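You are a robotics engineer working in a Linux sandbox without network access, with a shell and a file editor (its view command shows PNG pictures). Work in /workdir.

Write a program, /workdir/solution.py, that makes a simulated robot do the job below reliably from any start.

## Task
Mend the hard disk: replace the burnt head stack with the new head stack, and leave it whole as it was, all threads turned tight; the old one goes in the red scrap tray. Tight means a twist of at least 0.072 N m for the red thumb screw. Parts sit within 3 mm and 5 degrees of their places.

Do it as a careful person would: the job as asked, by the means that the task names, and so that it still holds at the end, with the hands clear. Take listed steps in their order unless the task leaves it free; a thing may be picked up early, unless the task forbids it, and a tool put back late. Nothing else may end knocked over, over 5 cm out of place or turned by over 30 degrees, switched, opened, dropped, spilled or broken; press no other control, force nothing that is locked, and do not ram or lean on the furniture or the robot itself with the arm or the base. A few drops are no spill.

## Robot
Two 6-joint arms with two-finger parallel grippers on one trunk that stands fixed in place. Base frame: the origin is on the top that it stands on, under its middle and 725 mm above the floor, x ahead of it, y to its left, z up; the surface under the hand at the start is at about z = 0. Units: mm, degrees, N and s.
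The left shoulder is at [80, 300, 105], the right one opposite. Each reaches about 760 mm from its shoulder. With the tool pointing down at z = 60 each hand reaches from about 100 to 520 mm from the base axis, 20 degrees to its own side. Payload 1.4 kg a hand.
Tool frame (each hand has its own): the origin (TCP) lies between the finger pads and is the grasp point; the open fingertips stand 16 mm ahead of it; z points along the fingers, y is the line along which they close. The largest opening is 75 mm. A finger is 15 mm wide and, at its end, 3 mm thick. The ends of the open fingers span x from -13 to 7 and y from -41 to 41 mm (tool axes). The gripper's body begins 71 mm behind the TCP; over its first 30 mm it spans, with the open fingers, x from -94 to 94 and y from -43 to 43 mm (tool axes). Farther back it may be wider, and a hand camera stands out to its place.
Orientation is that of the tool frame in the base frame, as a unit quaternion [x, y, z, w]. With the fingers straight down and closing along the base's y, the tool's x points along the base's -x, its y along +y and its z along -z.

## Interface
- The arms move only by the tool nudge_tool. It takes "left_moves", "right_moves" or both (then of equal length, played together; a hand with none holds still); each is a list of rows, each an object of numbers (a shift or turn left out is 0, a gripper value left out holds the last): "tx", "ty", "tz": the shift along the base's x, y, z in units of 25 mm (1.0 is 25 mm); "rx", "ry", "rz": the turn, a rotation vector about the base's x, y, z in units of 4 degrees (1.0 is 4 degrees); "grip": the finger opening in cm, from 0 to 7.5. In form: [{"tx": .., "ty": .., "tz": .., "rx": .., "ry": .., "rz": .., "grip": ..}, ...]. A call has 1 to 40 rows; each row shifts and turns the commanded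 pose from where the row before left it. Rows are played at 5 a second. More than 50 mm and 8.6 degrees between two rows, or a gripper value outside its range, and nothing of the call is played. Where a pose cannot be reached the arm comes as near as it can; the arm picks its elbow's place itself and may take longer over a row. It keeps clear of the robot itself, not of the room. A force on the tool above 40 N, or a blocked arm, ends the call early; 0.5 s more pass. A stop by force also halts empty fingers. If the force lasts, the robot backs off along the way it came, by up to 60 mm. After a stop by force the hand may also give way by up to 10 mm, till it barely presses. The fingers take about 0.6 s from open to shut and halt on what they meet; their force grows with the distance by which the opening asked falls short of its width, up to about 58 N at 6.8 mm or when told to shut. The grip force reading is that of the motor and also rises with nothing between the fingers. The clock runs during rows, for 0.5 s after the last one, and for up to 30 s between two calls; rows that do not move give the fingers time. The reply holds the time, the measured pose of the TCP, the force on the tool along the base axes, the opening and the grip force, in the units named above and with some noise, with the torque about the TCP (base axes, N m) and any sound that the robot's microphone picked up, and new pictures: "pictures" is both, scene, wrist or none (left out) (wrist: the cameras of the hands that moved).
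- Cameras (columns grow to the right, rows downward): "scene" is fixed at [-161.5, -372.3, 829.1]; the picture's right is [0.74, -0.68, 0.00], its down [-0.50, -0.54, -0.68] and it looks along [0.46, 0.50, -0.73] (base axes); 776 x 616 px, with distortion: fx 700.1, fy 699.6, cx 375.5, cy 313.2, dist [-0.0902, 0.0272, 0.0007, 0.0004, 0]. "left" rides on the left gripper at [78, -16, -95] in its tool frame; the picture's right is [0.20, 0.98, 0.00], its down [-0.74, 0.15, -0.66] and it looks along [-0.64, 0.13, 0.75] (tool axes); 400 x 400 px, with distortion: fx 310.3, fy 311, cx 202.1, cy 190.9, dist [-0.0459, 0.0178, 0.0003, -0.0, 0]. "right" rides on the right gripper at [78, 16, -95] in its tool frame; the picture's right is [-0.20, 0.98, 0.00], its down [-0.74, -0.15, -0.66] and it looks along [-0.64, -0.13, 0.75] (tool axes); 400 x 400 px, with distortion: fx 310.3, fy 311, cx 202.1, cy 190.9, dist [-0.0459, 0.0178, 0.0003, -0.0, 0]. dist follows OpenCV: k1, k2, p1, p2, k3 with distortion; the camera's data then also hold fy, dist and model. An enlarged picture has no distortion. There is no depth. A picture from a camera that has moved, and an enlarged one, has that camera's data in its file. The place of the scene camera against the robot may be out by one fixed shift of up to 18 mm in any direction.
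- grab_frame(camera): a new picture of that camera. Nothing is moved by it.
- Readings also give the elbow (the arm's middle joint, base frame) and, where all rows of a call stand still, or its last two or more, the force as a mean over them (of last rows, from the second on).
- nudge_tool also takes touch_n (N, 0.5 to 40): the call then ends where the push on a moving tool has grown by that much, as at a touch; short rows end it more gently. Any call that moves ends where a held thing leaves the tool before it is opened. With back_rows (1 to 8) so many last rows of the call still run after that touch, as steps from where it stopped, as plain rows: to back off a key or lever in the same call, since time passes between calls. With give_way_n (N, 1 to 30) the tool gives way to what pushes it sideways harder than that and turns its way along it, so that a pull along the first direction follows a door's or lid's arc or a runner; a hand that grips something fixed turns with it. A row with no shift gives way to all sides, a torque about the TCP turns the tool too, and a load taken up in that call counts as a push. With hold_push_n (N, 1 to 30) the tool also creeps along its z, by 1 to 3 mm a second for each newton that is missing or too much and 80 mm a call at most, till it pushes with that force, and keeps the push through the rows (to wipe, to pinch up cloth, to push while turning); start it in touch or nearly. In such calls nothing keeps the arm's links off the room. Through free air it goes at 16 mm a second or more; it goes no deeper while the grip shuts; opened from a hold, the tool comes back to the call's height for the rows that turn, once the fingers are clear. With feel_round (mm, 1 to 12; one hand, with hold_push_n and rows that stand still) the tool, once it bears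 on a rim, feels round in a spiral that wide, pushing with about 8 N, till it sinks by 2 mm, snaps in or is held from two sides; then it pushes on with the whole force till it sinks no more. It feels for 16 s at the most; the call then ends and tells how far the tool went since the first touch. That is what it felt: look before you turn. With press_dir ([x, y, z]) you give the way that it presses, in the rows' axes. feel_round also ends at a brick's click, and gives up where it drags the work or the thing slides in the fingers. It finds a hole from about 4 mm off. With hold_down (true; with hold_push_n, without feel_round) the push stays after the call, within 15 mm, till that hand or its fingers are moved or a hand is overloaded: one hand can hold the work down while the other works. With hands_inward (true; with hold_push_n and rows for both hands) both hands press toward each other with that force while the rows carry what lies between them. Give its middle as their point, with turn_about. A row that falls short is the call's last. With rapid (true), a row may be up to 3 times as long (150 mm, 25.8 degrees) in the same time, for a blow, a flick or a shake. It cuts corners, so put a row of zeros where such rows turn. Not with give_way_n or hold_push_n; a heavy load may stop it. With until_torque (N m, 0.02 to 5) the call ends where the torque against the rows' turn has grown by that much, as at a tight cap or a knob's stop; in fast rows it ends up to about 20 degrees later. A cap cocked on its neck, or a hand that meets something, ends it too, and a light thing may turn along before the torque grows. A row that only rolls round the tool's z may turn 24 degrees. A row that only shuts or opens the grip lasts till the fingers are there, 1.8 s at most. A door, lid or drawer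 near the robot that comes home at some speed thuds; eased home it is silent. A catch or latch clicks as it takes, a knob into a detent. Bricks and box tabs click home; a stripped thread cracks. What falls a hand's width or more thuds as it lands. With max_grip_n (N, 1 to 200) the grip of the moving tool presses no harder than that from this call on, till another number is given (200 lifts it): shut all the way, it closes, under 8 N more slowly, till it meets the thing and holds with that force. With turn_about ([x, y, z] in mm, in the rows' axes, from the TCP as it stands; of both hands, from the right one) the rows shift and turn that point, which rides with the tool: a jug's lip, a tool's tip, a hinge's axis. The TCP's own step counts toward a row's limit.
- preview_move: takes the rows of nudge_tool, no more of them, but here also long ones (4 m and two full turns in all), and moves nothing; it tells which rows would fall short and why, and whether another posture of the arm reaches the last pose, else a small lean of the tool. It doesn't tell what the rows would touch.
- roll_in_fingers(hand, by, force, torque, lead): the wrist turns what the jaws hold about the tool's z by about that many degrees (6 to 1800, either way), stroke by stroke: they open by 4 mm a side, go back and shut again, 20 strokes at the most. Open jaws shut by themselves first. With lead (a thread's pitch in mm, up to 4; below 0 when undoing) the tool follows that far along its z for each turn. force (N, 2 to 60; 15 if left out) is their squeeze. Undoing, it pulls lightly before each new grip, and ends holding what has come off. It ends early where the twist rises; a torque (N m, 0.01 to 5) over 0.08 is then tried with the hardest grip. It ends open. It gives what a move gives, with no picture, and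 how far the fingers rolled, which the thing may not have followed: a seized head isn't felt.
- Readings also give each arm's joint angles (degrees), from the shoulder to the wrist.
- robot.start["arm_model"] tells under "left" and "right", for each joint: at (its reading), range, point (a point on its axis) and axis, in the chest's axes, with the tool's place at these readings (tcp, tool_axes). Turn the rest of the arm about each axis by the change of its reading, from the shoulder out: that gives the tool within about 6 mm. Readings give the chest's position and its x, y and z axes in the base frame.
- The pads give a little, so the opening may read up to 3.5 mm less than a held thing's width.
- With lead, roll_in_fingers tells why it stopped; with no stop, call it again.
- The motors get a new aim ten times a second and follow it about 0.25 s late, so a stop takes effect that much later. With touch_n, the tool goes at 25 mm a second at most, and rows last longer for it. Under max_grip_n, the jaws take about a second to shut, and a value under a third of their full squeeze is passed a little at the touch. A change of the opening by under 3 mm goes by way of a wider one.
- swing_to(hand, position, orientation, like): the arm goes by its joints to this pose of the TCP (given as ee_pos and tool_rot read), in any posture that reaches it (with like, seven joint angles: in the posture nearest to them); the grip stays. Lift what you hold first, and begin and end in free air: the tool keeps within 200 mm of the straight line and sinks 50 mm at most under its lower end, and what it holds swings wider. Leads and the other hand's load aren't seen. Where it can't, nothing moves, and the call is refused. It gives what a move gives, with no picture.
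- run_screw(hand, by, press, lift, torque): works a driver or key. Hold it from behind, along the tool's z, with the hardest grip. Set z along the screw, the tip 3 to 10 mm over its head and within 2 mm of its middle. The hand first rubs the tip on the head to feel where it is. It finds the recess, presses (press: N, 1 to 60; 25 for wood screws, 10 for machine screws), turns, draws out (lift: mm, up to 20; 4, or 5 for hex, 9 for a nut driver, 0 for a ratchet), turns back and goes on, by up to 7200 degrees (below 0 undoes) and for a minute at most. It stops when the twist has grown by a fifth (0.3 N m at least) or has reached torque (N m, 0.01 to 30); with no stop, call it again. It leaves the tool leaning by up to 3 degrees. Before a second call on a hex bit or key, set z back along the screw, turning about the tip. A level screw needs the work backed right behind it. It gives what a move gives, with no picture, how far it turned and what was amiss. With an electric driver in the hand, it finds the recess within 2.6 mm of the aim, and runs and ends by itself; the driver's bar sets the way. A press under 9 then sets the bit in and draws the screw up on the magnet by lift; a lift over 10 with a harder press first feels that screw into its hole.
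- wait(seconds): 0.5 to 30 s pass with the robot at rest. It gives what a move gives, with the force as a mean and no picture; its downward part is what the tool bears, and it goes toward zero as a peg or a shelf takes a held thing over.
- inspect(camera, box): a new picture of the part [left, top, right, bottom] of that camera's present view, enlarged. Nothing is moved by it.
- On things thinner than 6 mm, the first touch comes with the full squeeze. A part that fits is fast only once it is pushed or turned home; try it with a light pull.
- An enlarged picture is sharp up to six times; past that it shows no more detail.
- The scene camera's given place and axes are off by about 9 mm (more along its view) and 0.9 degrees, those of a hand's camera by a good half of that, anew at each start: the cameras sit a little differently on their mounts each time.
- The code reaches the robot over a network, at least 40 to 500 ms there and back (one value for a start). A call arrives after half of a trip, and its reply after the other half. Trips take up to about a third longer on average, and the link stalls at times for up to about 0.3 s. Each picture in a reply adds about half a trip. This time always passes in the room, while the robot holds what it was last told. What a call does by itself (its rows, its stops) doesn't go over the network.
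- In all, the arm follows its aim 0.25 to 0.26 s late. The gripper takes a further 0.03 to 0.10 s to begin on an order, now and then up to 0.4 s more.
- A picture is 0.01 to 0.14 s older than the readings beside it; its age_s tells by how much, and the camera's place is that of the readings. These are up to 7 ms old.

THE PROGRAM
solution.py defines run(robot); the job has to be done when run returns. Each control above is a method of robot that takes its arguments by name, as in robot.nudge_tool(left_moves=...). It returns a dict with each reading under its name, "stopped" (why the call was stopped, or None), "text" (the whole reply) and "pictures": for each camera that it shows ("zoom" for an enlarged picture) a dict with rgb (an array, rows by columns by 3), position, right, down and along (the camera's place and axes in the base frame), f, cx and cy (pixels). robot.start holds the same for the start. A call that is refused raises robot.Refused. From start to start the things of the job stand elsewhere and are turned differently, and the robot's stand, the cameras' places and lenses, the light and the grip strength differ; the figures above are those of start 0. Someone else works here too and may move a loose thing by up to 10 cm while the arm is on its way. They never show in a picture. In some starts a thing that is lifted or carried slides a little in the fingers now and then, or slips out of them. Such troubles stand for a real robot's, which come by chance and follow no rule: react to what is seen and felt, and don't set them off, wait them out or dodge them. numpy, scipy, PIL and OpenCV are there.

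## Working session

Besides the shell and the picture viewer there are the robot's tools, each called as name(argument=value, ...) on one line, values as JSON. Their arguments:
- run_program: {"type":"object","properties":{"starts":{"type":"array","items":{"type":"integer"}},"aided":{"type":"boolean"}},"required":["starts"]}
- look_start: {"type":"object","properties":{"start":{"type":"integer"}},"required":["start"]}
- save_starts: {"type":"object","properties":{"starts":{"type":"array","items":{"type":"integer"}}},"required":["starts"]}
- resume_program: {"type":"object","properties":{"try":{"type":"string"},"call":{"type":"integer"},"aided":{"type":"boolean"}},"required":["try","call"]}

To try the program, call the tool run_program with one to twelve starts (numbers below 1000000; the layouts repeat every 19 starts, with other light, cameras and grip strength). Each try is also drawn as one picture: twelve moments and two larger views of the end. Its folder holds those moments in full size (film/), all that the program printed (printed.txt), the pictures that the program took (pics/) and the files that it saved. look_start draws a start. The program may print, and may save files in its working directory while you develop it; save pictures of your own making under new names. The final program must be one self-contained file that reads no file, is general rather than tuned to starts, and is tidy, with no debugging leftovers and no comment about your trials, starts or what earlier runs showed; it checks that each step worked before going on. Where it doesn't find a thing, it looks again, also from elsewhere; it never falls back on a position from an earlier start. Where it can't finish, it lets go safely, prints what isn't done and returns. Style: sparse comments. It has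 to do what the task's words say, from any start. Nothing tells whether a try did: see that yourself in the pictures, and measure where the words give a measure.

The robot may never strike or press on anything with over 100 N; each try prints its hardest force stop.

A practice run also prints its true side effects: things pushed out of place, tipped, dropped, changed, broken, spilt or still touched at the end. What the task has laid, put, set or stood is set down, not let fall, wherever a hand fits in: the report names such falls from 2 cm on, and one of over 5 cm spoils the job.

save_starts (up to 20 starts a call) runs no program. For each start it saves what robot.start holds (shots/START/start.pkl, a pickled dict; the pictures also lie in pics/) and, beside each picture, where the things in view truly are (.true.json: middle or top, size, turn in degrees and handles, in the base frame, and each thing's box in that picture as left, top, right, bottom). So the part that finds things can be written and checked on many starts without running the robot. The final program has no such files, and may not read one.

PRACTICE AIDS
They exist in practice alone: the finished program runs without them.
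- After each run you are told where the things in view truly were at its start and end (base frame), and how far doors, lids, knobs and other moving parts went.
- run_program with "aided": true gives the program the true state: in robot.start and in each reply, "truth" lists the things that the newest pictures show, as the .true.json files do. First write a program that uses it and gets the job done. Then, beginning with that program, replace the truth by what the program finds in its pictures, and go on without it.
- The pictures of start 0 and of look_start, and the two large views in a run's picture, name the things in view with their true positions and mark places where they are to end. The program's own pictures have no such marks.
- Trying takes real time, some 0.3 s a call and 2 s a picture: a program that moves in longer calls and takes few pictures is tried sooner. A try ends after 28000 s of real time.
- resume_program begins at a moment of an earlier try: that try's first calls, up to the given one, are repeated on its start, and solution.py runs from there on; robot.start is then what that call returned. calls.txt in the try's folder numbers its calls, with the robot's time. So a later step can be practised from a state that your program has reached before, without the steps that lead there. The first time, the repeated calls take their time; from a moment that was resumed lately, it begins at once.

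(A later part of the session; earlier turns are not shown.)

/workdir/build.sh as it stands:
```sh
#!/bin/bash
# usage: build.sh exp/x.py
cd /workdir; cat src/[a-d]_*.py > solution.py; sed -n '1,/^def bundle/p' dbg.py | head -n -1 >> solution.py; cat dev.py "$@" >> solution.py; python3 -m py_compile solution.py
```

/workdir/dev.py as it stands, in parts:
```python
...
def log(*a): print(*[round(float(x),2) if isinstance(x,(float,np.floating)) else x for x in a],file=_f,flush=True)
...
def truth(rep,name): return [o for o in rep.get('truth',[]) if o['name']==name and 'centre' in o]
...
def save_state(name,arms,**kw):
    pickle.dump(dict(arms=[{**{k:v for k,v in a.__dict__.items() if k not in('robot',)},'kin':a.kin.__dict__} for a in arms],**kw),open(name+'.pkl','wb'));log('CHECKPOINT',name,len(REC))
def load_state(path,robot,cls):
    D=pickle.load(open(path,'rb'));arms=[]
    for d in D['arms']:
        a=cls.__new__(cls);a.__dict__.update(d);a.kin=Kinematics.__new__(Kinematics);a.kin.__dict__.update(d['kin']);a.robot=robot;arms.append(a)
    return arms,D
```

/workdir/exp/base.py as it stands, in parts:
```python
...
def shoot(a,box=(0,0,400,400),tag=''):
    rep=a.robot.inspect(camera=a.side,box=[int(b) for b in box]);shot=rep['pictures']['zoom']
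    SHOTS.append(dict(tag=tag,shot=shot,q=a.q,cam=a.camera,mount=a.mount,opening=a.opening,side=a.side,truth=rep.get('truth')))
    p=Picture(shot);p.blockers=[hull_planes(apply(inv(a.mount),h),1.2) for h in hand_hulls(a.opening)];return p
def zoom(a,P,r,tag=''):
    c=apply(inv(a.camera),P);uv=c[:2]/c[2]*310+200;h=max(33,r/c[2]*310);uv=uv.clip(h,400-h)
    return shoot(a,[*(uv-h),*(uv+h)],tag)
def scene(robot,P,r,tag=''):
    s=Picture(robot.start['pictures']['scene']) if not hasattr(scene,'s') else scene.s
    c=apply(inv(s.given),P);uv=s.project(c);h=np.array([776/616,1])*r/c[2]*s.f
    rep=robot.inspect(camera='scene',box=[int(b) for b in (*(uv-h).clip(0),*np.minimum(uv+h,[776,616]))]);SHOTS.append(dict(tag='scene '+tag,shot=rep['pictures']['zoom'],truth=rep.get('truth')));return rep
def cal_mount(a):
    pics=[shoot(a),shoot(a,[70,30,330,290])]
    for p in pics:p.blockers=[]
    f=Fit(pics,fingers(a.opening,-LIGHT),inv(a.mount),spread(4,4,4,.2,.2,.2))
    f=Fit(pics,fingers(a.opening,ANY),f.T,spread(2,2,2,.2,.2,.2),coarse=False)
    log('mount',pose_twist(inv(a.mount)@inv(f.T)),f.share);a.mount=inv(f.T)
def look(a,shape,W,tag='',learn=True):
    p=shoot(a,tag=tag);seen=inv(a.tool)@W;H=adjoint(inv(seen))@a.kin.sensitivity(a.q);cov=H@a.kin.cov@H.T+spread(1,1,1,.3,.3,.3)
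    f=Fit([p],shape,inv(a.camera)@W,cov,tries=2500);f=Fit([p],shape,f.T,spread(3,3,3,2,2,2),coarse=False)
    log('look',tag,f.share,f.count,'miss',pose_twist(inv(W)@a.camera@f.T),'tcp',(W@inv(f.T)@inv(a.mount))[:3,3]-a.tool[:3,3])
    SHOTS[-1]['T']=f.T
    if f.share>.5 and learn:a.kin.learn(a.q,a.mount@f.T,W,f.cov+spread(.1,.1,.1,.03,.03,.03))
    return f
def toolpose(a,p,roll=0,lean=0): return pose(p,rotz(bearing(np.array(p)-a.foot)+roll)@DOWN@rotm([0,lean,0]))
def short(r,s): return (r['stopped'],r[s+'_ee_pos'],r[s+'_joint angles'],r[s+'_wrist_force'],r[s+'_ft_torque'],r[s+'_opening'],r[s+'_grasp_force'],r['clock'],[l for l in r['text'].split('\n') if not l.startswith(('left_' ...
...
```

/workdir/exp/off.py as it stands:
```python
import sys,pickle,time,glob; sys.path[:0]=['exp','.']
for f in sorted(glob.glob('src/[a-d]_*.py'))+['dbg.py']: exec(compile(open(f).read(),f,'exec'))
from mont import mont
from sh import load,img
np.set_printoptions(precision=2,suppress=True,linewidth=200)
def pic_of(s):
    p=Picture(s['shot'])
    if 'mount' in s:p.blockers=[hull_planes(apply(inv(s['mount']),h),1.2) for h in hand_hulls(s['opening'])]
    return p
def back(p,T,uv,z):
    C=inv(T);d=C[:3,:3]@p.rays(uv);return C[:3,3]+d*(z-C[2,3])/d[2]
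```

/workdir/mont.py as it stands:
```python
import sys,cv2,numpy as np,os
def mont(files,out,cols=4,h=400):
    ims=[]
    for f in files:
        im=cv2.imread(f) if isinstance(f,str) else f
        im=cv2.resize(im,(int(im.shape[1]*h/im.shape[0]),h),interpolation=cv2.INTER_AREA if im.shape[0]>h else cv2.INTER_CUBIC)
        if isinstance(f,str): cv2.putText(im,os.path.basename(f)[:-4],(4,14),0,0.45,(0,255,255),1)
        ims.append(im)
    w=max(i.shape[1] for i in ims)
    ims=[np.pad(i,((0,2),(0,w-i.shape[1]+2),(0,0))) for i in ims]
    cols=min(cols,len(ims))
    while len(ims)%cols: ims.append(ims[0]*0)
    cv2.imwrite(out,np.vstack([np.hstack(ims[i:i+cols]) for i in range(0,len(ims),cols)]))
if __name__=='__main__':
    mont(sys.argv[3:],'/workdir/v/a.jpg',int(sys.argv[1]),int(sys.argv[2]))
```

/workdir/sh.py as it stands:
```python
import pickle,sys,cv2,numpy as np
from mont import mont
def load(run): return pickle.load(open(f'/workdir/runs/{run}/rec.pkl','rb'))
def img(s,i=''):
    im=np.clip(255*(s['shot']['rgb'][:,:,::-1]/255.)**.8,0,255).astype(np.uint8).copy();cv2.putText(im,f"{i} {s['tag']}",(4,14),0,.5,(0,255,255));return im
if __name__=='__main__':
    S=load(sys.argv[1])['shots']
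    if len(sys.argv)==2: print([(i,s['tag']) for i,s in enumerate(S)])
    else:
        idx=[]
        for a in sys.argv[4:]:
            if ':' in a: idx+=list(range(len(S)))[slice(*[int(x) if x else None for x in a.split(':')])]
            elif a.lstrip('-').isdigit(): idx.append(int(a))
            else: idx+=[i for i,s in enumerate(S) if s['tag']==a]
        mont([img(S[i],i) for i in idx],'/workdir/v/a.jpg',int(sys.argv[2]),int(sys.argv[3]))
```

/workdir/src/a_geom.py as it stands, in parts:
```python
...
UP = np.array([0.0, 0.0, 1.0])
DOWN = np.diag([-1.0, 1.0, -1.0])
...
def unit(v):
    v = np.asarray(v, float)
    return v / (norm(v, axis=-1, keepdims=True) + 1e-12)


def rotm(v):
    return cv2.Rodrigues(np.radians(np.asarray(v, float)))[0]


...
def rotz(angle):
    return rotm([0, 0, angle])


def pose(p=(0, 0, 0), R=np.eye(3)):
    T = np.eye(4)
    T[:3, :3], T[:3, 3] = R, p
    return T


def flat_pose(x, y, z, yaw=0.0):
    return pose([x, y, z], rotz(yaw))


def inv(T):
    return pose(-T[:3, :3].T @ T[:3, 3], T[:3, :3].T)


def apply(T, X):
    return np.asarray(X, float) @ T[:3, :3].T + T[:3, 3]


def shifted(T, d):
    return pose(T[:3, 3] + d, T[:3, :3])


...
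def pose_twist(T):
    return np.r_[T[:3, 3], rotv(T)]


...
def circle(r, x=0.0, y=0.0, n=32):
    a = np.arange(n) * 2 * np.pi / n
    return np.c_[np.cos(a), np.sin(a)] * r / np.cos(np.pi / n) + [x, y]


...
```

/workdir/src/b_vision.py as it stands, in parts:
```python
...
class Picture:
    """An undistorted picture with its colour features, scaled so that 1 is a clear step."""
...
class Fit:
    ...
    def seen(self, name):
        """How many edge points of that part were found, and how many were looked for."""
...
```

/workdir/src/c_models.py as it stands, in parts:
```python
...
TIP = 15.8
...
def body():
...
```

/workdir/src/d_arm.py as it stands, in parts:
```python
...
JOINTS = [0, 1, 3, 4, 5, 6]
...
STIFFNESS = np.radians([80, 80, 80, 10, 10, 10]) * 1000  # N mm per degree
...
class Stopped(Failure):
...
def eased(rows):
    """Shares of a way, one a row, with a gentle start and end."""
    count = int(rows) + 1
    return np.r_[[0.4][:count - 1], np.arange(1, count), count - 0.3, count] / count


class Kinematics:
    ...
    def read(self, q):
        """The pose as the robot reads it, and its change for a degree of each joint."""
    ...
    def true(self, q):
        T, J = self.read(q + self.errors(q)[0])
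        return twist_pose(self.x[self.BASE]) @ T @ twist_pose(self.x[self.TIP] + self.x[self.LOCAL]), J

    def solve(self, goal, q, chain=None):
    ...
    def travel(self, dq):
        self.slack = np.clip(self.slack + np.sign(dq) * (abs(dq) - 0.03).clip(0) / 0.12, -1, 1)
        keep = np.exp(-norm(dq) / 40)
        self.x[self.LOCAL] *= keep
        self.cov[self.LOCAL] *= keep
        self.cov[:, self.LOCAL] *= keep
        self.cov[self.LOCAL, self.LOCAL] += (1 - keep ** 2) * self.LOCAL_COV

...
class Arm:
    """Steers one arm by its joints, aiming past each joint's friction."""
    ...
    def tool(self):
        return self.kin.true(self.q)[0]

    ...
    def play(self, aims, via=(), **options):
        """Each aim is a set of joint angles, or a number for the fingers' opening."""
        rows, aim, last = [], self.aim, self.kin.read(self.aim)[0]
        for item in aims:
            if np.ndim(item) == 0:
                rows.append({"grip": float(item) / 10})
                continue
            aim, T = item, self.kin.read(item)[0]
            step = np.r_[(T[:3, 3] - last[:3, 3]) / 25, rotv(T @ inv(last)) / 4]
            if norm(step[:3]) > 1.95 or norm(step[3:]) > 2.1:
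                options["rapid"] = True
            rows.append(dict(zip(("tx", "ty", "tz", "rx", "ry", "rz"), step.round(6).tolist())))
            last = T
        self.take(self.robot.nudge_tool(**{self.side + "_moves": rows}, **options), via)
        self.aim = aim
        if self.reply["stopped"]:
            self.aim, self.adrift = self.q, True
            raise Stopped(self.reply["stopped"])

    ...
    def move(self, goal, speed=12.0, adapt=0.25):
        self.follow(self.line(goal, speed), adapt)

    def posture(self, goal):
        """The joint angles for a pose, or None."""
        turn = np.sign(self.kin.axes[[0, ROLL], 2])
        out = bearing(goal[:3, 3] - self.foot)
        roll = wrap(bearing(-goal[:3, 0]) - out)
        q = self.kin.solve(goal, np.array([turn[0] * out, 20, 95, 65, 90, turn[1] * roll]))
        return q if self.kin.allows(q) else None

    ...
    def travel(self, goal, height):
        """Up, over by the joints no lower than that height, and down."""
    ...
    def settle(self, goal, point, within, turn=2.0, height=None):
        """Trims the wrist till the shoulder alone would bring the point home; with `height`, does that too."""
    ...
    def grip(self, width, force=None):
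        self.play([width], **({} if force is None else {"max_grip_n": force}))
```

View /workdir/start0/pics/000_scene.png

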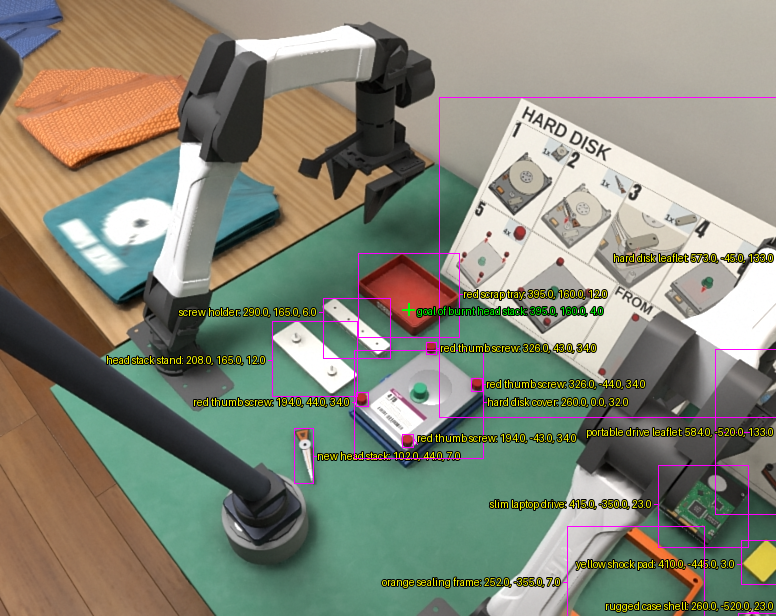

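```bash
cd /workdir && cat > exp/e14.py <<'EOF'
BODY=body()
def tr(*names): log([(o['name'],o['centre'],o['yaw'],o['tilt']) for n in names for o in truth(SHOTS[-1],n)])
def main(robot):
    (a,),D=load_state('/workdir/runs/012_start18/seen.pkl',robot,Arm);W=D['W'];robot.start=pickle.load(open('/workdir/shots/18/start.pkl','rb'));scene.s=Picture(robot.start['pictures']['scene'])
    b=Arm(robot,'right');cal_mount(b)
    PIV=W@flat_pose(-40,-8,0,69)
    def grasp(x,tipz): return PIV@pose([x,0,tipz+TIP],rotz(180)@DOWN)
    def views(P,tag,r,rolls=(-100,-50,10,90),h=50,learn=False):
        for roll in rolls:
            a.travel(toolpose(a,P+UP*h,roll),60)
            look(a,BODY,W,tag) if learn else shoot(a,tag=tag)
            zoom(a,P,r,tag+'z')
    a.travel(toolpose(a,np.array([300,330,90])),85)
    for d,roll in (([-10,-30,100],0),([0,-20,90],-60)):
        b.travel(toolpose(b,apply(W,d),roll,-10),90);look(b,BODY,W,'right')
    b.grip(0,10)
    P=pose(apply(W,[18,-2,25.2+2]),rotz(-30)@rotm([0,38,0])@rotz(95)@DOWN)@pose([0,0,-TIP])
    b.travel(shifted(P,UP*25),65);look(b,BODY,W,'right');b.move(shifted(P,UP*6));look(b,BODY,W,'right');b.move(shifted(P,-UP*1),3,0);log('press',pose_twist(inv(P)@b.tool),b.reply['right_wrist_force'])
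    name='top magnet';T=grasp(-20,22);o=52
    a.grip(o);a.travel(shifted(T,UP*30+[-25,15,0]),68);look(a,BODY,W);a.move(shifted(T,UP*10));look(a,BODY,W);log(a.reply['text'][:300]);a.settle(shifted(T,UP*5),GP,.3,1);a.move(pose([*a.tool[:2,3]*.5+T[:2,3]*.5,T[2,3]],T[:3,:3]),4);look(a,BODY,W,'at');a.settle(T,GP,.5,1,.6)
    a.grip(0,50);log(name,a.opening,pose_twist(inv(T)@a.tool));look(a,BODY,W,'grip');zoom(a,apply(a.tool,GP),30,'gripz');T0=a.tool
    Tb,J=b.kin.true(b.q);Jz=np.degrees(J[2])+np.cross(J[3:].T,Tb[:3,2]*TIP)[:,2];d=-20*Jz/STIFFNESS;log(d);aim=b.aim
    b.play([aim+d*s for s in eased(8)]);log('pressed',b.tool[:3,3]-P[:3,3],b.reply['right_wrist_force']);look(b,BODY,W,'right',False)
    scene(robot,a.tool[:3,3]+UP*60,220,'both')
    save_state('pressed',[a,b],W=W,H=D['H'],baim=aim)
    for dz in range(4,60,4):
        q=a.kin.solve(shifted(T0,UP*dz),a.q);a.play([(a.aim+q)/2,q,q]);log(dz,a.tool[:3,3]-T0[:3,3],short(a.reply,'left')[3:]);zoom(a,apply(a.tool,GP),40,'liftz');tr(name,'hard disk body')
        if a.tool[2,3]-T0[2,3]>7:break
    a.move(shifted(T0,UP*16),3,0);zoom(a,apply(a.tool,GP),40,'liftz');tr(name,'hard disk body');zoom(b,apply(a.tool,GP),40,'side')
    if truth(SHOTS[-2],'hard disk body')[0]['centre'][2]>18:return
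    b.play([aim+d*(1-s) for s in eased(5)]);b.move(shifted(P,UP*10+[10,-10,0]));zoom(b,apply(a.tool,GP),40,'side');b.move(shifted(P,UP*50+[40,-40,0]));b.travel(toolpose(b,np.array([330,-200,110])),90)
    save_state('lifted',[a,b],W=W,H=D['H'])
    for name,T,o,dest in (('top magnet',grasp(-20,22),52,[107,-85,-18]),('burnt head stack',grasp(-.5,21),19,[175,150,-11])):
        if o<30:
            a.grip(o);a.travel(shifted(T,UP*22),60);look(a,BODY,W);a.move(shifted(T,UP*10));look(a,BODY,W);a.settle(shifted(T,UP*5),GP,.3,1);a.move(pose([*a.tool[:2,3]*.5+T[:2,3]*.5,T[2,3]],T[:3,:3]),4);look(a,BODY,W,'at');a.settle(T,GP,.5,1,.6)
            a.grip(0,35);log(name,a.opening,pose_twist(inv(T)@a.tool));look(a,BODY,W,'grip');zoom(a,apply(a.tool,GP),30,'gripz');T0=a.tool
            for dz in (3,8,18):
                a.move(shifted(T0,UP*dz),3,0);log(dz,a.tool[:3,3]-T0[:3,3],a.reply['left_wrist_force']);look(a,BODY,W,'lift',False);zoom(a,apply(a.tool,GP),40,'liftz');tr(name,'hard disk body')
            if truth(SHOTS[-1],'hard disk body')[0]['centre'][2]>18:return
        G=shifted(T,dest);a.travel(shifted(G,UP*25),75);shoot(a,tag='carry');zoom(a,apply(a.tool,GP),40,'carryz');tr(name)
        a.move(shifted(G,-UP*3),5,0);log('down',a.tool[:3,3]-G[:3,3]);a.grip(o+8);a.move(shifted(a.tool,UP*30));a.grip(75)
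        views(apply(G,GP),name,45,(-100,-10,90));tr(name)
        if name=='top magnet':views(apply(PIV,[-10,0,20]),'nomag',40,(-100,0,100),40,True);save_state('nomag',[a,b],W=W,H=D['H'])
    views(apply(PIV,[-10,0,20]),'empty',35,(-105,-50,0,50,105),35,True)
    a.travel(toolpose(a,np.array([260,330,90])),85);scene(robot,apply(W,[-40,0,15]),55,'empty');scene(robot,np.array([320,-10,5]),40,'magnet')
    a.grip(60);save_state('empty',[a,b],W=W,H=D['H'])
EOF
./build.sh exp/base.py exp/e14.py
```

```text
(no output)
```

resume_program(try="012_start18", call=263, aided=true)

```text
start 18: the program ran to its end; ended at 657 s after 8 calls; force stops 0; side effects: none; picture: runs/014_start18/film.png
truly, at the start (base frame, mm): new head stack middle [115.0, 84.0, 7.0], turned 45.0 degrees; hard disk cover middle [260.0, 100.0, 32.0], turned -90.0 degrees; red thumb screw middle [194.0, 144.0, 34.0], turned -90.0 degrees; red thumb screw middle [326.0, 143.0, 34.0], turned -90.0 degrees; red thumb screw middle [194.0, 57.0, 34.0], turned -90.0 degrees; red thumb screw middle [326.0, 56.0, 34.0], turned -90.0 degrees; red scrap tray top [395.0, 260.0, 4.0], turned -90.0 degrees; slim laptop drive middle [415.0, -250.0, 23.0], turned -90.0 degrees; red scrap tray middle [395.0, 260.0, 12.0], turned -90.0 degrees; yellow shock pad middle [410.0, -345.0, 3.0], turned -96.0 degrees; screw holder middle [290.0, 265.0, 6.0], turned -90.0 degrees; bridge board middle [390.0, -420.0, 8.0], turned -85.0 degrees; orange sealing frame middle [252.0, -255.0, 7.0], turned -88.0 degrees; rugged case shell middle [260.0, -420.0, 23.0], turned -90.0 degrees; head stack stand middle [208.0, 265.0, 12.0], turned -90.0 degrees; portable drive leaflet middle [584.0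, -420.0, 133.0], turned -90.0 degrees
truly, at the end (base frame, mm): new head stack middle [115.0, 84.0, 7.0], turned 45.0 degrees; hard disk cover middle [205.0, -32.0, 18.0], turned -90.0 degrees; top magnet middle [213.0, 74.0, 23.0], turned -90.0 degrees; red thumb screw middle [289.0, 314.0, 15.0], turned 82.0 degrees; red thumb screw middle [291.0, 219.0, 15.0], turned -9.0 degrees; red thumb screw middle [291.0, 250.0, 15.0], turned 27.0 degrees; red thumb screw middle [291.0, 283.0, 15.0], turned -144.0 degrees; burnt head stack middle [220.0, 102.0, 22.0], turned -90.0 degrees; red scrap tray top [395.0, 260.0, 4.0], turned -90.0 degrees; hard disk body middle [260.0, 100.0, 17.0], turned -90.0 degrees; screw holder middle [290.0, 266.0, 6.0], turned -89.0 degrees; head stack stand middle [208.0, 265.0, 12.0], turned -90.0 degrees; red scrap tray middle [395.0, 260.0, 12.0], turned -90.0 degrees; hard disk leaflet middle [574.0, 36.0, 133.0], turned -92.0 degrees; orange sealing frame middle [252.0, -255.0, 7.0], turned -88.0 degrees; folded teal t-shirt middle [224.0, 678.0, 29.0], turned -89.0 degrees
EXC shifted(P,UP*6));look(b,BODY,W,'right');b.move(shifted(P,-UP*1),3,0);log('press',pose_twist(inv(P)@b.tool),b.reply['right_wrist_force'])
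    ~~~~~~~~^^^^^^^^^^^^^^^^^^^^^
  File "solution.py", line 594, in travel
    raise Failure("a pose is out of reach")
<run_path>.Failure: a pose is out of reach
```

```bash
cd /workdir && cat runs/014_start18/log.txt | head -5; cat > exp/p1.py <<'EOF'
exec(open('exp/off.py').read())
class R: pass
r=R();r.start=pickle.load(open('shots/18/start.pkl','rb'))
L=Arm(r,'left');Rr=Arm(r,'right')
for th in (35,42):
  for ph,ps in ((-30,0),(-45,0),(-45,15),(-55,15),(-55,25),(-65,30)):
      out=[]
      for c in ((210,0),(260,100),(310,50),(310,100)):
        W=flat_pose(*c,0)
        Rm=rotz(ph)@rotm([0,th,0])@rotz(90+ps)@DOWN
        T=pose(apply(W,[18,-2,27]),Rm)@pose([0,0,-TIP])
        q=Rr.posture(T);out.append('-' if q is None else str(q.round().astype(int)))
      X=apply(inv(W@flat_pose(-47,-26.7,0,-21))@T,[[x,y,z] for x in(-94,94) for y in(-43,43) for z in (-71,-110)])
      print(th,ph,ps,*out,X[np.argsort(X[:,0])[:2]].round().ravel(),X[:,2].min().round())
EOF
python3 exp/p1.py
```

```text
mount [-1.38 -0.56 -0.47  0.01 -0.07 -0.27] 0.95
look right 0.9 521 miss [  1.31 -10.36  -4.81  -1.25   2.41  -2.32] tcp [-4.72  7.65  3.82]
look right 0.85 313 miss [-0.83  1.16  0.03 -0.84  0.03  0.43] tcp [ 0.62 -2.44 -0.33]
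Traceback (most recent call last):
  File "solution.py", line 659, in run
35 -30 0 [ 45  34  86  70  56 -18] - - - [ 52. -49. 123.  74. -52. 155.] 73.0
35 -45 0 [43 26 98 57 55 -2] [48 50 57 70 55  3] [39 54 51 78 55 -7] - [ 27. -45. 123.  47. -55. 155.] 73.0
35 -45 15 [ 45  25  98  57  55 -16] [ 49  50  57  70  55 -10] [ 40  52  52  78  55 -21] - [ 43. -61. 108.  63. -70. 140.] 60.0
35 -55 15 [ 44  20 105  48  55  -5] [48 42 70 58 56  1] [ 39  45  65  66  55 -10] [44 54 49 70 55 -4] [ 24. -58. 108.  43. -71. 140.] 60.0
35 -55 25 [ 45  19 105  48  55 -13] [49 42 70 58 56 -8] [ 40  44  66  65  55 -19] [ 45  53  49  70  55 -13] [ 36. -68.  98.  54. -80. 130.] 53.0
35 -65 30 [ 45  14 112  40  57  -6] [49 36 80 47 58 -1] [ 40  37  77  54  56 -12] [45 45 64 56 57 -6] [ 22. -68.  93.  38. -83. 124.] 50.0
42 -30 0 [ 43  37  84  73  50 -22] - - - [ 63. -51. 120.  89. -55. 149.] 63.0
42 -45 0 [40 28 98 57 48 -6] [46 51 58 69 48  1] [ 37  56  50  80  48 -10] - [ 37. -50. 120.  61. -61. 149.] 63.0
42 -45 15 [ 42  27  98  57  48 -19] [ 47  50  59  69  48 -13] [ 38  55  51  80  48 -24] - [ 52. -65. 103.  76. -76. 132.] 47.0
42 -55 15 [ 41  21 107  46  48  -7] [46 42 74 54 49  0] [ 37  45  67  64  48 -12] [42 53 53 66 48 -6] [ 32. -63. 103.  54. -78. 132.] 47.0
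42 -55 25 [ 42  20 107  46  48 -16] [47 41 74 53 49 -9] [ 38  44  68  64  48 -21] [ 43  52  54  66  48 -15] [ 43. -72.  91.  64. -87. 120.] 39.0
42 -65 30 [ 41  14 116  35  50  -8] [47 34 86 40 51 -1] [ 38  37  81  50  49 -13] [43 43 70 50 50 -7] [ 27. -73.  85.  46. -91. 114.] 35.0
```

```bash
cd /workdir && cat > exp/p2.py <<'EOF'
exec(open('exp/off.py').read())
from scipy.optimize import differential_evolution
class R: pass
r=R();r.start=pickle.load(open('shots/18/start.pkl','rb'))
L=Arm(r,'left');Rr=Arm(r,'right')
def box(xs,ys,zs): return [[x,y,z] for x in xs for y in ys for z in zs]
def hand(o,s):
    H=[box((-94,10),(-43,43),(-101,-71)),box((10,100),(s*16-25,s*16+25),(-125,-75)),box((-79,-9),(-35,35),(-200,-100)),box((-125,-5),(-40,40),(-275,-130))]
    for k in (-1,1):
        rings=[[[x,k*(o/2+y),z] for x in xs for y in (0,t)] for xs,t,z in (((-5.8,5.8),2.9,TIP),((-29.1,5.8),7.7,-11),((-82,7),20,-71))]
        H+=[rings[0]+rings[1],rings[1]+rings[2]]
    return np.array(H,float)
rng=np.random.default_rng(0);DIRS=unit(rng.normal(size=(700,3)))
def gap(A,B):
    a=(A@DIRS.T).max(1);b=(B@DIRS.T).min(1);return (b[None]-a[:,None]).max(2)
def cyl(r,x,y,z0,z1): c=circle(r,x,y,16);return np.r_[np.c_[c,np.full(16,z0)],np.c_[c,np.full(16,z1)]]
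HL,HR=hand(48,-1),hand(0,1)
PIV=flat_pose(-40,-8,0,69)
OBS=np.array([cyl(47.5,21,0,18,25),cyl(4.5,-66,-43.5,14,28.5)]+[cyl(8.5,*apply(PIV,[-20,y,0])[:2],14,29) for y in (-13,0,13)])
POLE=np.array([cyl(24,0,0,0,800),cyl(55,0,0,0,50)])
def poses(p,x):
    th,ph,ps,ll=x
    return PIV@pose([-20,0,26],rotz(180)@DOWN@rotm([0,ll,0]))@pose([0,0,-10]),pose(p,rotz(ph)@rotm([0,th,0])@rotz(ps)@DOWN)@pose([0,0,-TIP])
def ev(x,p,c,verbose=False):
    A,B=poses(p,x);W=flat_pose(*c,0);a,b=apply(A,HL),apply(B,HR)
    g=gap(a,b);g[np.ix_([4,6],[4,6])]*=2.5
    ob=gap(OBS,b).min(1)*3
    if p[2]>25: ob[1]=99
    m=[g.min(),ob.min(),gap(POLE,apply(W,b)).min(),b[[0,1,2,3],:,2].min()-15,a[[0,1],:,2].min()-30]
    for arm,T in((L,A),(Rr,B)):
        q=arm.posture(W@T);m.append(-50 if q is None else 3*min((q-arm.kin.low).min(),(arm.kin.high-q).min(),q[2]-40))
        if verbose:print('   ',None if q is None else q.round())
    if verbose:print('   ',np.round(m))
    return -min(m)
if __name__=='__main__':
  for name,p in (('A',[-50,-45.5,16]),('B',[-66,-43.5,30]),('D',[-18,-45,16])):
    for c in ((210,0),(310,100)):
        res=differential_evolution(ev,[(10,75),(-170,0),(-180,180),(-30,10)],args=(p,c),popsize=8,maxiter=25,seed=1,polish=False)
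        print(name,c,res.x.round(),round(-res.fun,1));ev(res.x,p,c,True)
EOF
time python3 exp/p2.py
```

```text
A (210, 0) [ 54. -95.  90. -29.] 15.7
    [ 67.   5. 120.  32.  71. -40.]
    [ 39. -18. 167. -13.  54.  58.]
    [ 17.  16.  65.  17.  23. 164.  24.]
A (310, 100) [ 51. -98.  92. -29.] 15.6
    [ 40.   4. 122.  44.  62. -69.]
    [ 43.  11. 137. -13.  61.  62.]
    [ 16.  16.  95.  22.  22. 132. 115.]
B (210, 0) [  47. -113.  -71.  -29.] 21.6
    [ 67.   5. 121.  31.  70. -40.]
    [ 94. -34. 168.   2. 110. -89.]
    [ 22.  37.  34.  23.  22. 163.  22.]
B (310, 100) [  58. -109.   95.  -28.] 23.6
    [ 40.   4. 121.  44.  64. -68.]
    [ 48.   5. 149. -31.  71.  72.]
    [ 24.  37.  66.  24.  24. 131.  78.]
D (210, 0) [ 55. -84. 113. -30.] 14.4
    [ 67.   5. 121.  30.  69. -40.]
    [ 33.  -5. 151.   1.  43.  18.]
    [ 14.  15. 103.  15.  20. 161.  72.]
D (310, 100) [ 54. -84. 113. -30.] 14.3
    [ 39.   3. 122.  44.  62. -69.]
    [ 38.  21. 119.   2.  46.  23.]
    [ 14.  14. 140.  15.  20. 132. 133.]
real	0m47.297s
user	0m45.840s
sys	0m0.153s
```

```bash
cd /workdir && sed -i 's/rotz(-30)@rotm(\[0,38,0\])@rotz(95)/rotz(-43)@rotm([0,41,0])@rotz(112)/' exp/e14.py && ./build.sh exp/base.py exp/e14.py
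```

```text
(no output)
```

resume_program(try="012_start18", call=263, aided=true)

```text
start 18: the program ran to its end; ended at 670 s after 17 calls; force stops 0; side effects: none; picture: runs/015_start18/film.png
truly, at the start (base frame, mm): new head stack middle [115.0, 84.0, 7.0], turned 45.0 degrees; hard disk cover middle [260.0, 100.0, 32.0], turned -90.0 degrees; red thumb screw middle [194.0, 144.0, 34.0], turned -90.0 degrees; red thumb screw middle [326.0, 143.0, 34.0], turned -90.0 degrees; red thumb screw middle [194.0, 57.0, 34.0], turned -90.0 degrees; red thumb screw middle [326.0, 56.0, 34.0], turned -90.0 degrees; red scrap tray top [395.0, 260.0, 4.0], turned -90.0 degrees; slim laptop drive middle [415.0, -250.0, 23.0], turned -90.0 degrees; red scrap tray middle [395.0, 260.0, 12.0], turned -90.0 degrees; yellow shock pad middle [410.0, -345.0, 3.0], turned -96.0 degrees; screw holder middle [290.0, 265.0, 6.0], turned -90.0 degrees; bridge board middle [390.0, -420.0, 8.0], turned -85.0 degrees; orange sealing frame middle [252.0, -255.0, 7.0], turned -88.0 degrees; rugged case shell middle [260.0, -420.0, 23.0], turned -90.0 degrees; head stack stand middle [208.0, 265.0, 12.0], turned -90.0 degrees; portable drive leaflet middle [584.0, -420.0, 133.0], turned -90.0 degrees
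truly, at the end (base frame, mm): new head stack middle [115.0, 84.0, 7.0], turned 45.0 degrees; hard disk cover middle [205.0, -32.0, 18.0], turned -90.0 degrees; top magnet middle [213.0, 73.0, 23.0], turned -90.0 degrees; red thumb screw middle [289.0, 314.0, 15.0], turned 82.0 degrees; red thumb screw middle [291.0, 219.0, 15.0], turned -9.0 degrees; red thumb screw middle [291.0, 250.0, 15.0], turned 27.0 degrees; red thumb screw middle [291.0, 283.0, 15.0], turned -144.0 degrees; burnt head stack middle [220.0, 102.0, 22.0], turned -90.0 degrees; red scrap tray top [395.0, 260.0, 4.0], turned -90.0 degrees; hard disk body middle [260.0, 100.0, 17.0], turned -90.0 degrees; screw holder middle [290.0, 266.0, 6.0], turned -89.0 degrees; head stack stand middle [208.0, 265.0, 12.0], turned -90.0 degrees; red scrap tray middle [395.0, 260.0, 12.0], turned -90.0 degrees; hard disk leaflet middle [574.0, 36.0, 133.0], turned -92.0 degrees; orange sealing frame middle [252.0, -255.0, 7.0], turned -88.0 degrees; slim laptop drive middle [415.0, -250.0, 23.0], turned -90.0 degrees
EXC -t}));return out
                      ~~^^^^^^
           ~~~~~~~~~~~~^^
Refused: row 1 steps farther than a row can; nothing moved
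```

```bash
cd /workdir && cut -c1-260 runs/015_start18/log.txt | grep -v settle | head -90; python3 sh.py 015_start18
```

```text
mount [-1.38 -0.56 -0.47  0.01 -0.07 -0.27] 0.95
look right 0.9 521 miss [  0.54 -10.05  -4.71  -1.27   2.38  -2.18] tcp [-3.89  7.37  3.74]
look right 0.84 310 miss [-0.12  1.   -0.01 -0.81  0.05  0.27] tcp [-0.06 -2.23 -0.28]
look right 0.77 351 miss [-0.53 -0.06 -1.79 -0.   -0.09  0.09] tcp [0.61 0.02 1.75]
look right 0.81 327 miss [-0.64 -0.21 -0.21 -0.19  0.07 -0.03] tcp [0.58 0.08 0.21]
press [-0.3   1.02 -2.43  0.11 -0.15  0.04] [-1.0, -0.8, 0.7]
look  0.95 81 miss [-2.7  -3.62  0.45  0.27 -0.85  0.18] tcp [ 4.33  3.9  -1.69]
Traceback (most recent call last):
  File "solution.py", line 659, in run
    try: main(Rec(robot))
         ~~~~^^^^^^^^^^^^
  File "solution.py", line 768, in main
  File "solution.py", line 574, in move
    self.follow(self.line(goal, speed), adapt)
    ~~~~~~~~~~~^^^^^^^^^^^^^^^^^^^^^^^^^^^^^^^
  File "solution.py", line 553, in follow
    self.play(aims[i:i + 40], path[:-2][i:i + 38])
    ~~~~~~~~~^^^^^^^^^^^^^^^^^^^^^^^^^^^^^^^^^^^^^
  File "solution.py", line 528, in play
    self.take(self.robot.nudge_tool(**{self.side + "_moves": rows}, **options), via)
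              ~~~~~~~~~~~~~~~~~~~~~^^^^^^^^^^^^^^^^^^^^^^^^^^^^^^^^^^^^^^^^^^^
  File "solution.py", line 654, in call
    t=time.time();out=fn(**kw);REC.append((k,kw,{**{a:b for a,b in out.items() if a!='pictures'},'real':time.time()-t}));return out
                      ~~^^^^^^
Refused: row 1 steps farther than a row can; nothing moved

[(0, ''), (1, ''), (2, 'right'), (3, 'right'), (4, 'right'), (5, 'right'), (6, '')]
```

```bash
cd /workdir && cat > exp/p3.py <<'EOF'
exec(open('exp/off.py').read())
D=load(sys.argv[1])
for k,kw,r in D['rec'][-int(sys.argv[2]):]:
    print(k,{a:(len(b) if isinstance(b,list) else b) for a,b in kw.items()},r.get('left_joint angles'),r.get('left_ee_pos'),r.get('stopped'),[l[:300] for l in r['text'].split('\n') if not l.startswith(('left_','right_','chest','clock','truth'))])
EOF
python3 exp/p3.py 015_start18 6; tail -3 runs/015_start18/calls.txt | cut -c1-400; python3 sh.py 015_start18 4 400 3:7
```

```text
nudge_tool {'right_moves': 7} [-7.6, 5.5, 0.0, 107.2, 69.1, 88.5, -3.1] [300.7, 330.1, 89.8] None ["right joints allow a turn about the tool's z of: [140.0, -100.0]"]
inspect {'camera': 'right', 'box': 4} None None None ['0.97 times; it has an f, cx and cy of its own']
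nudge_tool {'right_moves': 8} [-7.7, 5.5, 0.0, 107.2, 69.1, 88.5, -3.1] [300.7, 330.4, 89.8] None ["right joints allow a turn about the tool's z of: [140.0, -100.0]"]
nudge_tool {'left_moves': 1} [-7.7, 5.4, 0.0, 107.2, 69.1, 88.5, -3.0] [300.9, 330.5, 89.8] None ["left joints allow a turn about the tool's z of: [120.0, -130.0]"]
nudge_tool {'left_moves': 22, 'rapid': True} [23.5, 4.0, 0.0, 110.7, 65.4, 94.7, -23.8] [297.7, 231.1, 82.3] None ['left hand out of reach, approached as far as the arm can: row 9 (row 9: the arm would meet the other arm; short by 13.0 mm and 5.0 degrees)', "left joints allow a turn about the tool's z of: [0.0, -160.0]"]
inspect {'camera': 'left', 'box': 4} None None None ['0.97 times; it has an f, cx and cy of its own']
277 666.8 s nudge_tool
278 669.3 s nudge_tool
279 669.5 s inspect
```

View /workdir/runs/015_start18/film.png

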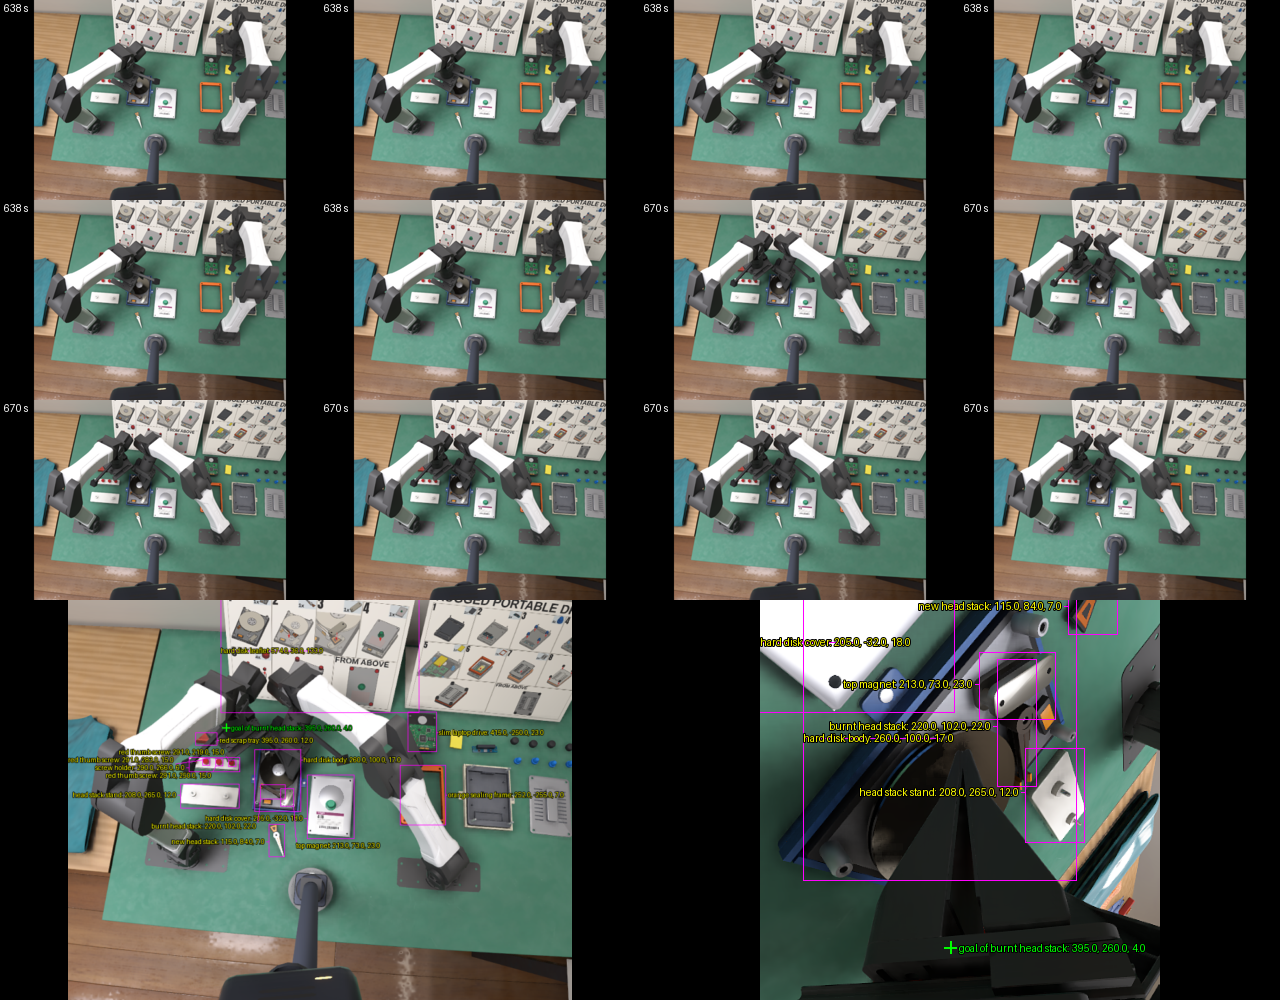

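```bash
cd /workdir && python3 - <<'EOF'
s=open('exp/e14.py').read()
old="    b.travel(shifted(P,UP*25),65);look(b,BODY,W,'right');b.move(shifted(P,UP*6));look(b,BODY,W,'right');b.move(shifted(P,-UP*1),3,0);log('press',pose_twist(inv(P)@b.tool),b.reply['right_wrist_force'])\n"
s=s.replace(old,"    b.travel(shifted(P,[30,-70,25]),65);look(b,BODY,W,'right')\n")
s=s.replace("    Tb,J=b.kin.true","    save_state('gripped',[a,b],W=W,H=D['H']);b.move(shifted(P,UP*8));look(b,BODY,W,'right');b.move(shifted(P,-UP*1),3,0);log('press',pose_twist(inv(P)@b.tool),b.reply['right_wrist_force'])\n    Tb,J=b.kin.true")
s=s.replace("np.array([300,330,90])","np.array([260,300,90])")
open('exp/e14.py','w').write(s)
s=open('src/d_arm.py').read()
s=s.replace('''        if self.reply["stopped"]:
            self.aim, self.adrift = self.q, True
            raise Stopped(self.reply["stopped"])''','''        if self.reply["stopped"] or "out of reach" in self.reply["text"]:
            self.aim, self.adrift = self.q, True
            raise Stopped(self.reply["stopped"] or "the arm fell short")''')
open('src/d_arm.py','w').write(s)
EOF
./build.sh exp/base.py exp/e14.py
```

```text
(no output)
```

resume_program(try="012_start18", call=263, aided=true)

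```text
start 18: the program ran to its end; ended at 688 s after 28 calls; force stops 0; side effects: hd base is still touched; hd magnet is still touched; picture: runs/016_start18/film.png
truly, at the start (base frame, mm): new head stack middle [115.0, 84.0, 7.0], turned 45.0 degrees; hard disk cover middle [260.0, 100.0, 32.0], turned -90.0 degrees; red thumb screw middle [194.0, 144.0, 34.0], turned -90.0 degrees; red thumb screw middle [326.0, 143.0, 34.0], turned -90.0 degrees; red thumb screw middle [194.0, 57.0, 34.0], turned -90.0 degrees; red thumb screw middle [326.0, 56.0, 34.0], turned -90.0 degrees; red scrap tray top [395.0, 260.0, 4.0], turned -90.0 degrees; slim laptop drive middle [415.0, -250.0, 23.0], turned -90.0 degrees; red scrap tray middle [395.0, 260.0, 12.0], turned -90.0 degrees; yellow shock pad middle [410.0, -345.0, 3.0], turned -96.0 degrees; screw holder middle [290.0, 265.0, 6.0], turned -90.0 degrees; bridge board middle [390.0, -420.0, 8.0], turned -85.0 degrees; orange sealing frame middle [252.0, -255.0, 7.0], turned -88.0 degrees; rugged case shell middle [260.0, -420.0, 23.0], turned -90.0 degrees; head stack stand middle [208.0, 265.0, 12.0], turned -90.0 degrees; portable drive leaflet middle [584.0, -420.0, 133.0], turned -90.0 degrees
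truly, at the end (base frame, mm): new head stack middle [115.0, 84.0, 7.0], turned 45.0 degrees; hard disk cover middle [205.0, -32.0, 18.0], turned -90.0 degrees; top magnet middle [213.0, 74.0, 23.0], turned -90.0 degrees; red thumb screw middle [289.0, 314.0, 15.0], turned 82.0 degrees; red thumb screw middle [291.0, 219.0, 15.0], turned -9.0 degrees; red thumb screw middle [291.0, 250.0, 15.0], turned 27.0 degrees; red thumb screw middle [291.0, 283.0, 15.0], turned -144.0 degrees; burnt head stack middle [220.0, 102.0, 22.0], turned -90.0 degrees; red scrap tray top [395.0, 260.0, 4.0], turned -90.0 degrees; hard disk body middle [260.0, 100.0, 17.0], turned -90.0 degrees; screw holder middle [290.0, 266.0, 6.0], turned -89.0 degrees; head stack stand middle [208.0, 265.0, 12.0], turned -90.0 degrees; red scrap tray middle [395.0, 260.0, 12.0], turned -90.0 degrees; hard disk leaflet middle [574.0, 36.0, 133.0], turned -92.0 degrees; orange sealing frame middle [252.0, -255.0, 7.0], turned -88.0 degrees; slim laptop drive middle [415.0, -250.0, 23.0], turned -90.0 degrees
EXC s for s in eased(8)]);log('pressed',b.tool[:3,3]-P[:3,3],b.reply['right_wrist_force']);look(b,BODY,W,'right',False)
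    ~~~~~~^^^^^^^^^^^^^^^^^^^^^^^^^^^^^
  File "solution.py", line 532, in play
    raise Stopped(self.reply["stopped"] or "the arm fell short")
<run_path>.Stopped: the arm fell short
```

```bash
cd /workdir && cut -c1-220 runs/016_start18/log.txt | grep -v settle | head -90; python3 sh.py 016_start18; python3 exp/p3.py 016_start18 2
```

```text
mount [-1.38 -0.56 -0.47  0.01 -0.07 -0.27] 0.95
look right 0.89 518 miss [  1.11 -10.06  -4.47  -1.15   2.34  -2.28] tcp [-4.36  7.56  3.55]
look right 0.86 317 miss [-0.72  0.94 -0.21 -0.85  0.09  0.37] tcp [ 0.44 -2.25 -0.09]
look right 0.76 349 miss [-2.19 -0.07 -1.17 -0.09 -0.12  0.18] tcp [ 2.08 -0.21  0.92]
look  0.89 324 miss [ 0.02  0.32  0.   -0.29  0.36 -0.11] tcp [-0.43 -0.79 -0.52]
look  0.92 272 miss [-0.14 -0.49  0.12 -0.11  0.13 -0.09] tcp [ 0.08  0.32 -0.28]
clock: 668.9
left_ee_pos: [215.5, 76.9, 47.6]
left_tool_rot: [0.835, 0.549, -0.027, -0.014]
left_wrist_force: [-0.3, 1.7, -1.2]
left_ft_torque: [-0.01, 0.01, 0.0]
left_opening: 51.9
left_grasp_force: 0.0
left_joint angles: [60.5, 9.2, 0.0, 112.3, 59.8, 86.8, -52.8]
left_elbow: [91.3, 245.9, 366.0]
r
look at 0.91 279 miss [ 0.05  0.38 -0.15 -0.05  0.13 -0.06] tcp [-0.11 -0.46  0.03]
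top magnet 40.8 [ 0.19  0.46 -0.13  0.37 -0.36 -0.44]
look grip 0.91 265 miss [ 0.4   0.62  0.05  0.09 -0.02  0.16] tcp [-0.46 -0.43  0.01]
CHECKPOINT gripped 24
look right 0.56 233 miss [ 0.86 -1.26 -0.69 -0.29  0.24 -0.08] tcp [-1.04  1.05  0.74]
press [ 0.22  1.82 -1.33 -0.08  0.01  0.22] [0.1, -0.1, -0.2]
[-0.    6.1   3.01 -4.81 12.57 -3.14]
Traceback (most recent call last):
  File "solution.py", line 659, in run
    try: main(Rec(robot))
         ~~~~^^^^^^^^^^^^
  File "solution.py", line 772, in main
    b.play([aim+d*s for s in eased(8)]);log('pressed',b.tool[:3,3]-P[:3,3],b.reply['right_wrist_force']);look(b,BODY,W,'right',False)
    ~~~~~~^^^^^^^^^^^^^^^^^^^^^^^^^^^^^
  File "solution.py", line 532, in play
    raise Stopped(self.reply["stopped"] or "the arm fell short")
<run_path>.Stopped: the arm fell short

[(0, ''), (1, ''), (2, 'right'), (3, 'right'), (4, 'right'), (5, ''), (6, ''), (7, 'at'), (8, 'grip'), (9, 'gripz'), (10, 'right')]
nudge_tool {'right_moves': 9} [60.4, 10.0, 0.0, 113.7, 57.6, 86.5, -52.7] [215.6, 76.8, 37.9] None ["right joints allow a turn about the tool's z of: [140.0, -100.0]"]
nudge_tool {'right_moves': 11} [60.4, 10.0, 0.0, 113.7, 57.6, 86.5, -52.8] [215.6, 76.7, 37.8] None ['right hand out of reach, approached as far as the arm can: row 6 (row 6: the arm would meet the other arm; short by 4.0 mm and 1.0 degrees)', "right joints allow a turn about the tool's z of: [0.0, -90.0]"]
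```

```bash
cd /workdir && cat > exp/p4.py <<'EOF'
__name__='x'
exec(open('exp/p2.py').read())
D=load('016_start18');r=D['rec'][-2][2]
ql=np.array(r['left_joint angles'])[JOINTS];qr=np.array(r['right_joint angles'])[JOINTS];d=np.array([0,6.1,3.01,-4.81,12.57,-3.14])
A=L.kin.read(ql)[0];print(qr,D['rec'][-1][2]['right_joint angles'],D['rec'][-1][2]['right_wrist_force'],r['right_ee_pos'],D['rec'][-1][2]['right_ee_pos'])
for s in (0,.3,.55,1):
    B=Rr.kin.read(qr+d*s)[0];g=gap(apply(A,hand(41,-1)),apply(B,HR));print(s,B[:3,3],g.min(),np.unravel_index(g.argmin(),g.shape));print(g.round()[:4])
EOF
python3 exp/p4.py;python3 sh.py 016_start18 3 500 4 8 10
```

```text
[ 46.6  53.6  52.1  76.   47.7 -19.8] [46.6, 53.7, 0.0, 52.3, 75.7, 48.3, -19.8] [-0.9, -0.4, 9.3] [286.8, 87.1, 47.3] [288.5, 86.0, 44.9]
0 [286.91  86.78  47.34] 18.51347035268796 (np.int64(0), np.int64(1))
[[ 24.  19.  53.  74.  58.  50.  52.  36.]
 [ 56.  60.  83. 100.  75.  73.  68.  61.]
 [ 38.  34.  64.  69.  93.  77.  86.  60.]
 [ 46.  48.  61.  66. 117.  91. 111.  71.]]
0.3 [293.45  79.88  22.82] 30.403043338249233 (np.int64(7), np.int64(1))
[[ 31.  31.  55.  70.  81.  67.  75.  52.]
 [ 61.  69.  85. 100.  98.  92.  90.  77.]
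 [ 52.  50.  70.  75. 116.  94. 110.  75.]
 [ 62.  64.  73.  73. 140. 110. 135.  92.]]
0.55 [298.62  73.33   2.89] 39.654832157851644 (np.int64(7), np.int64(1))
[[ 41.  42.  58.  69. 100.  82.  94.  62.]
 [ 71.  77.  87. 101. 116. 106. 108.  90.]
 [ 64.  63.  77.  79. 134. 109. 128.  90.]
 [ 77.  76.  85.  80. 160. 127. 154. 109.]]
1 [307.28  59.84 -31.65] 55.66048081973139 (np.int64(7), np.int64(0))
[[ 60.  61.  72.  72. 137. 110. 131.  90.]
 [ 89.  95. 102. 102. 152. 133. 145. 113.]
 [ 87.  85.  94.  90. 168. 137. 162. 118.]
 [104.  99. 100.  95. 193. 157. 188. 140.]]
```

View /workdir/runs/016_start18/film/11_688s.png

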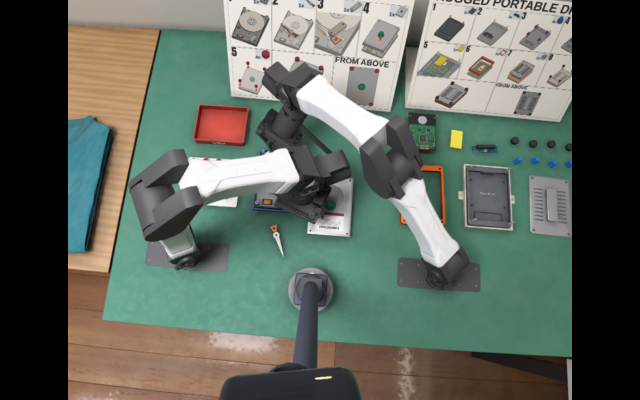

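```bash
cd /workdir && sed -i 's/d=-20\*Jz/d=-9.5*Jz/' exp/e14.py && ./build.sh exp/base.py exp/e14.py
```

```text
(no output)
```

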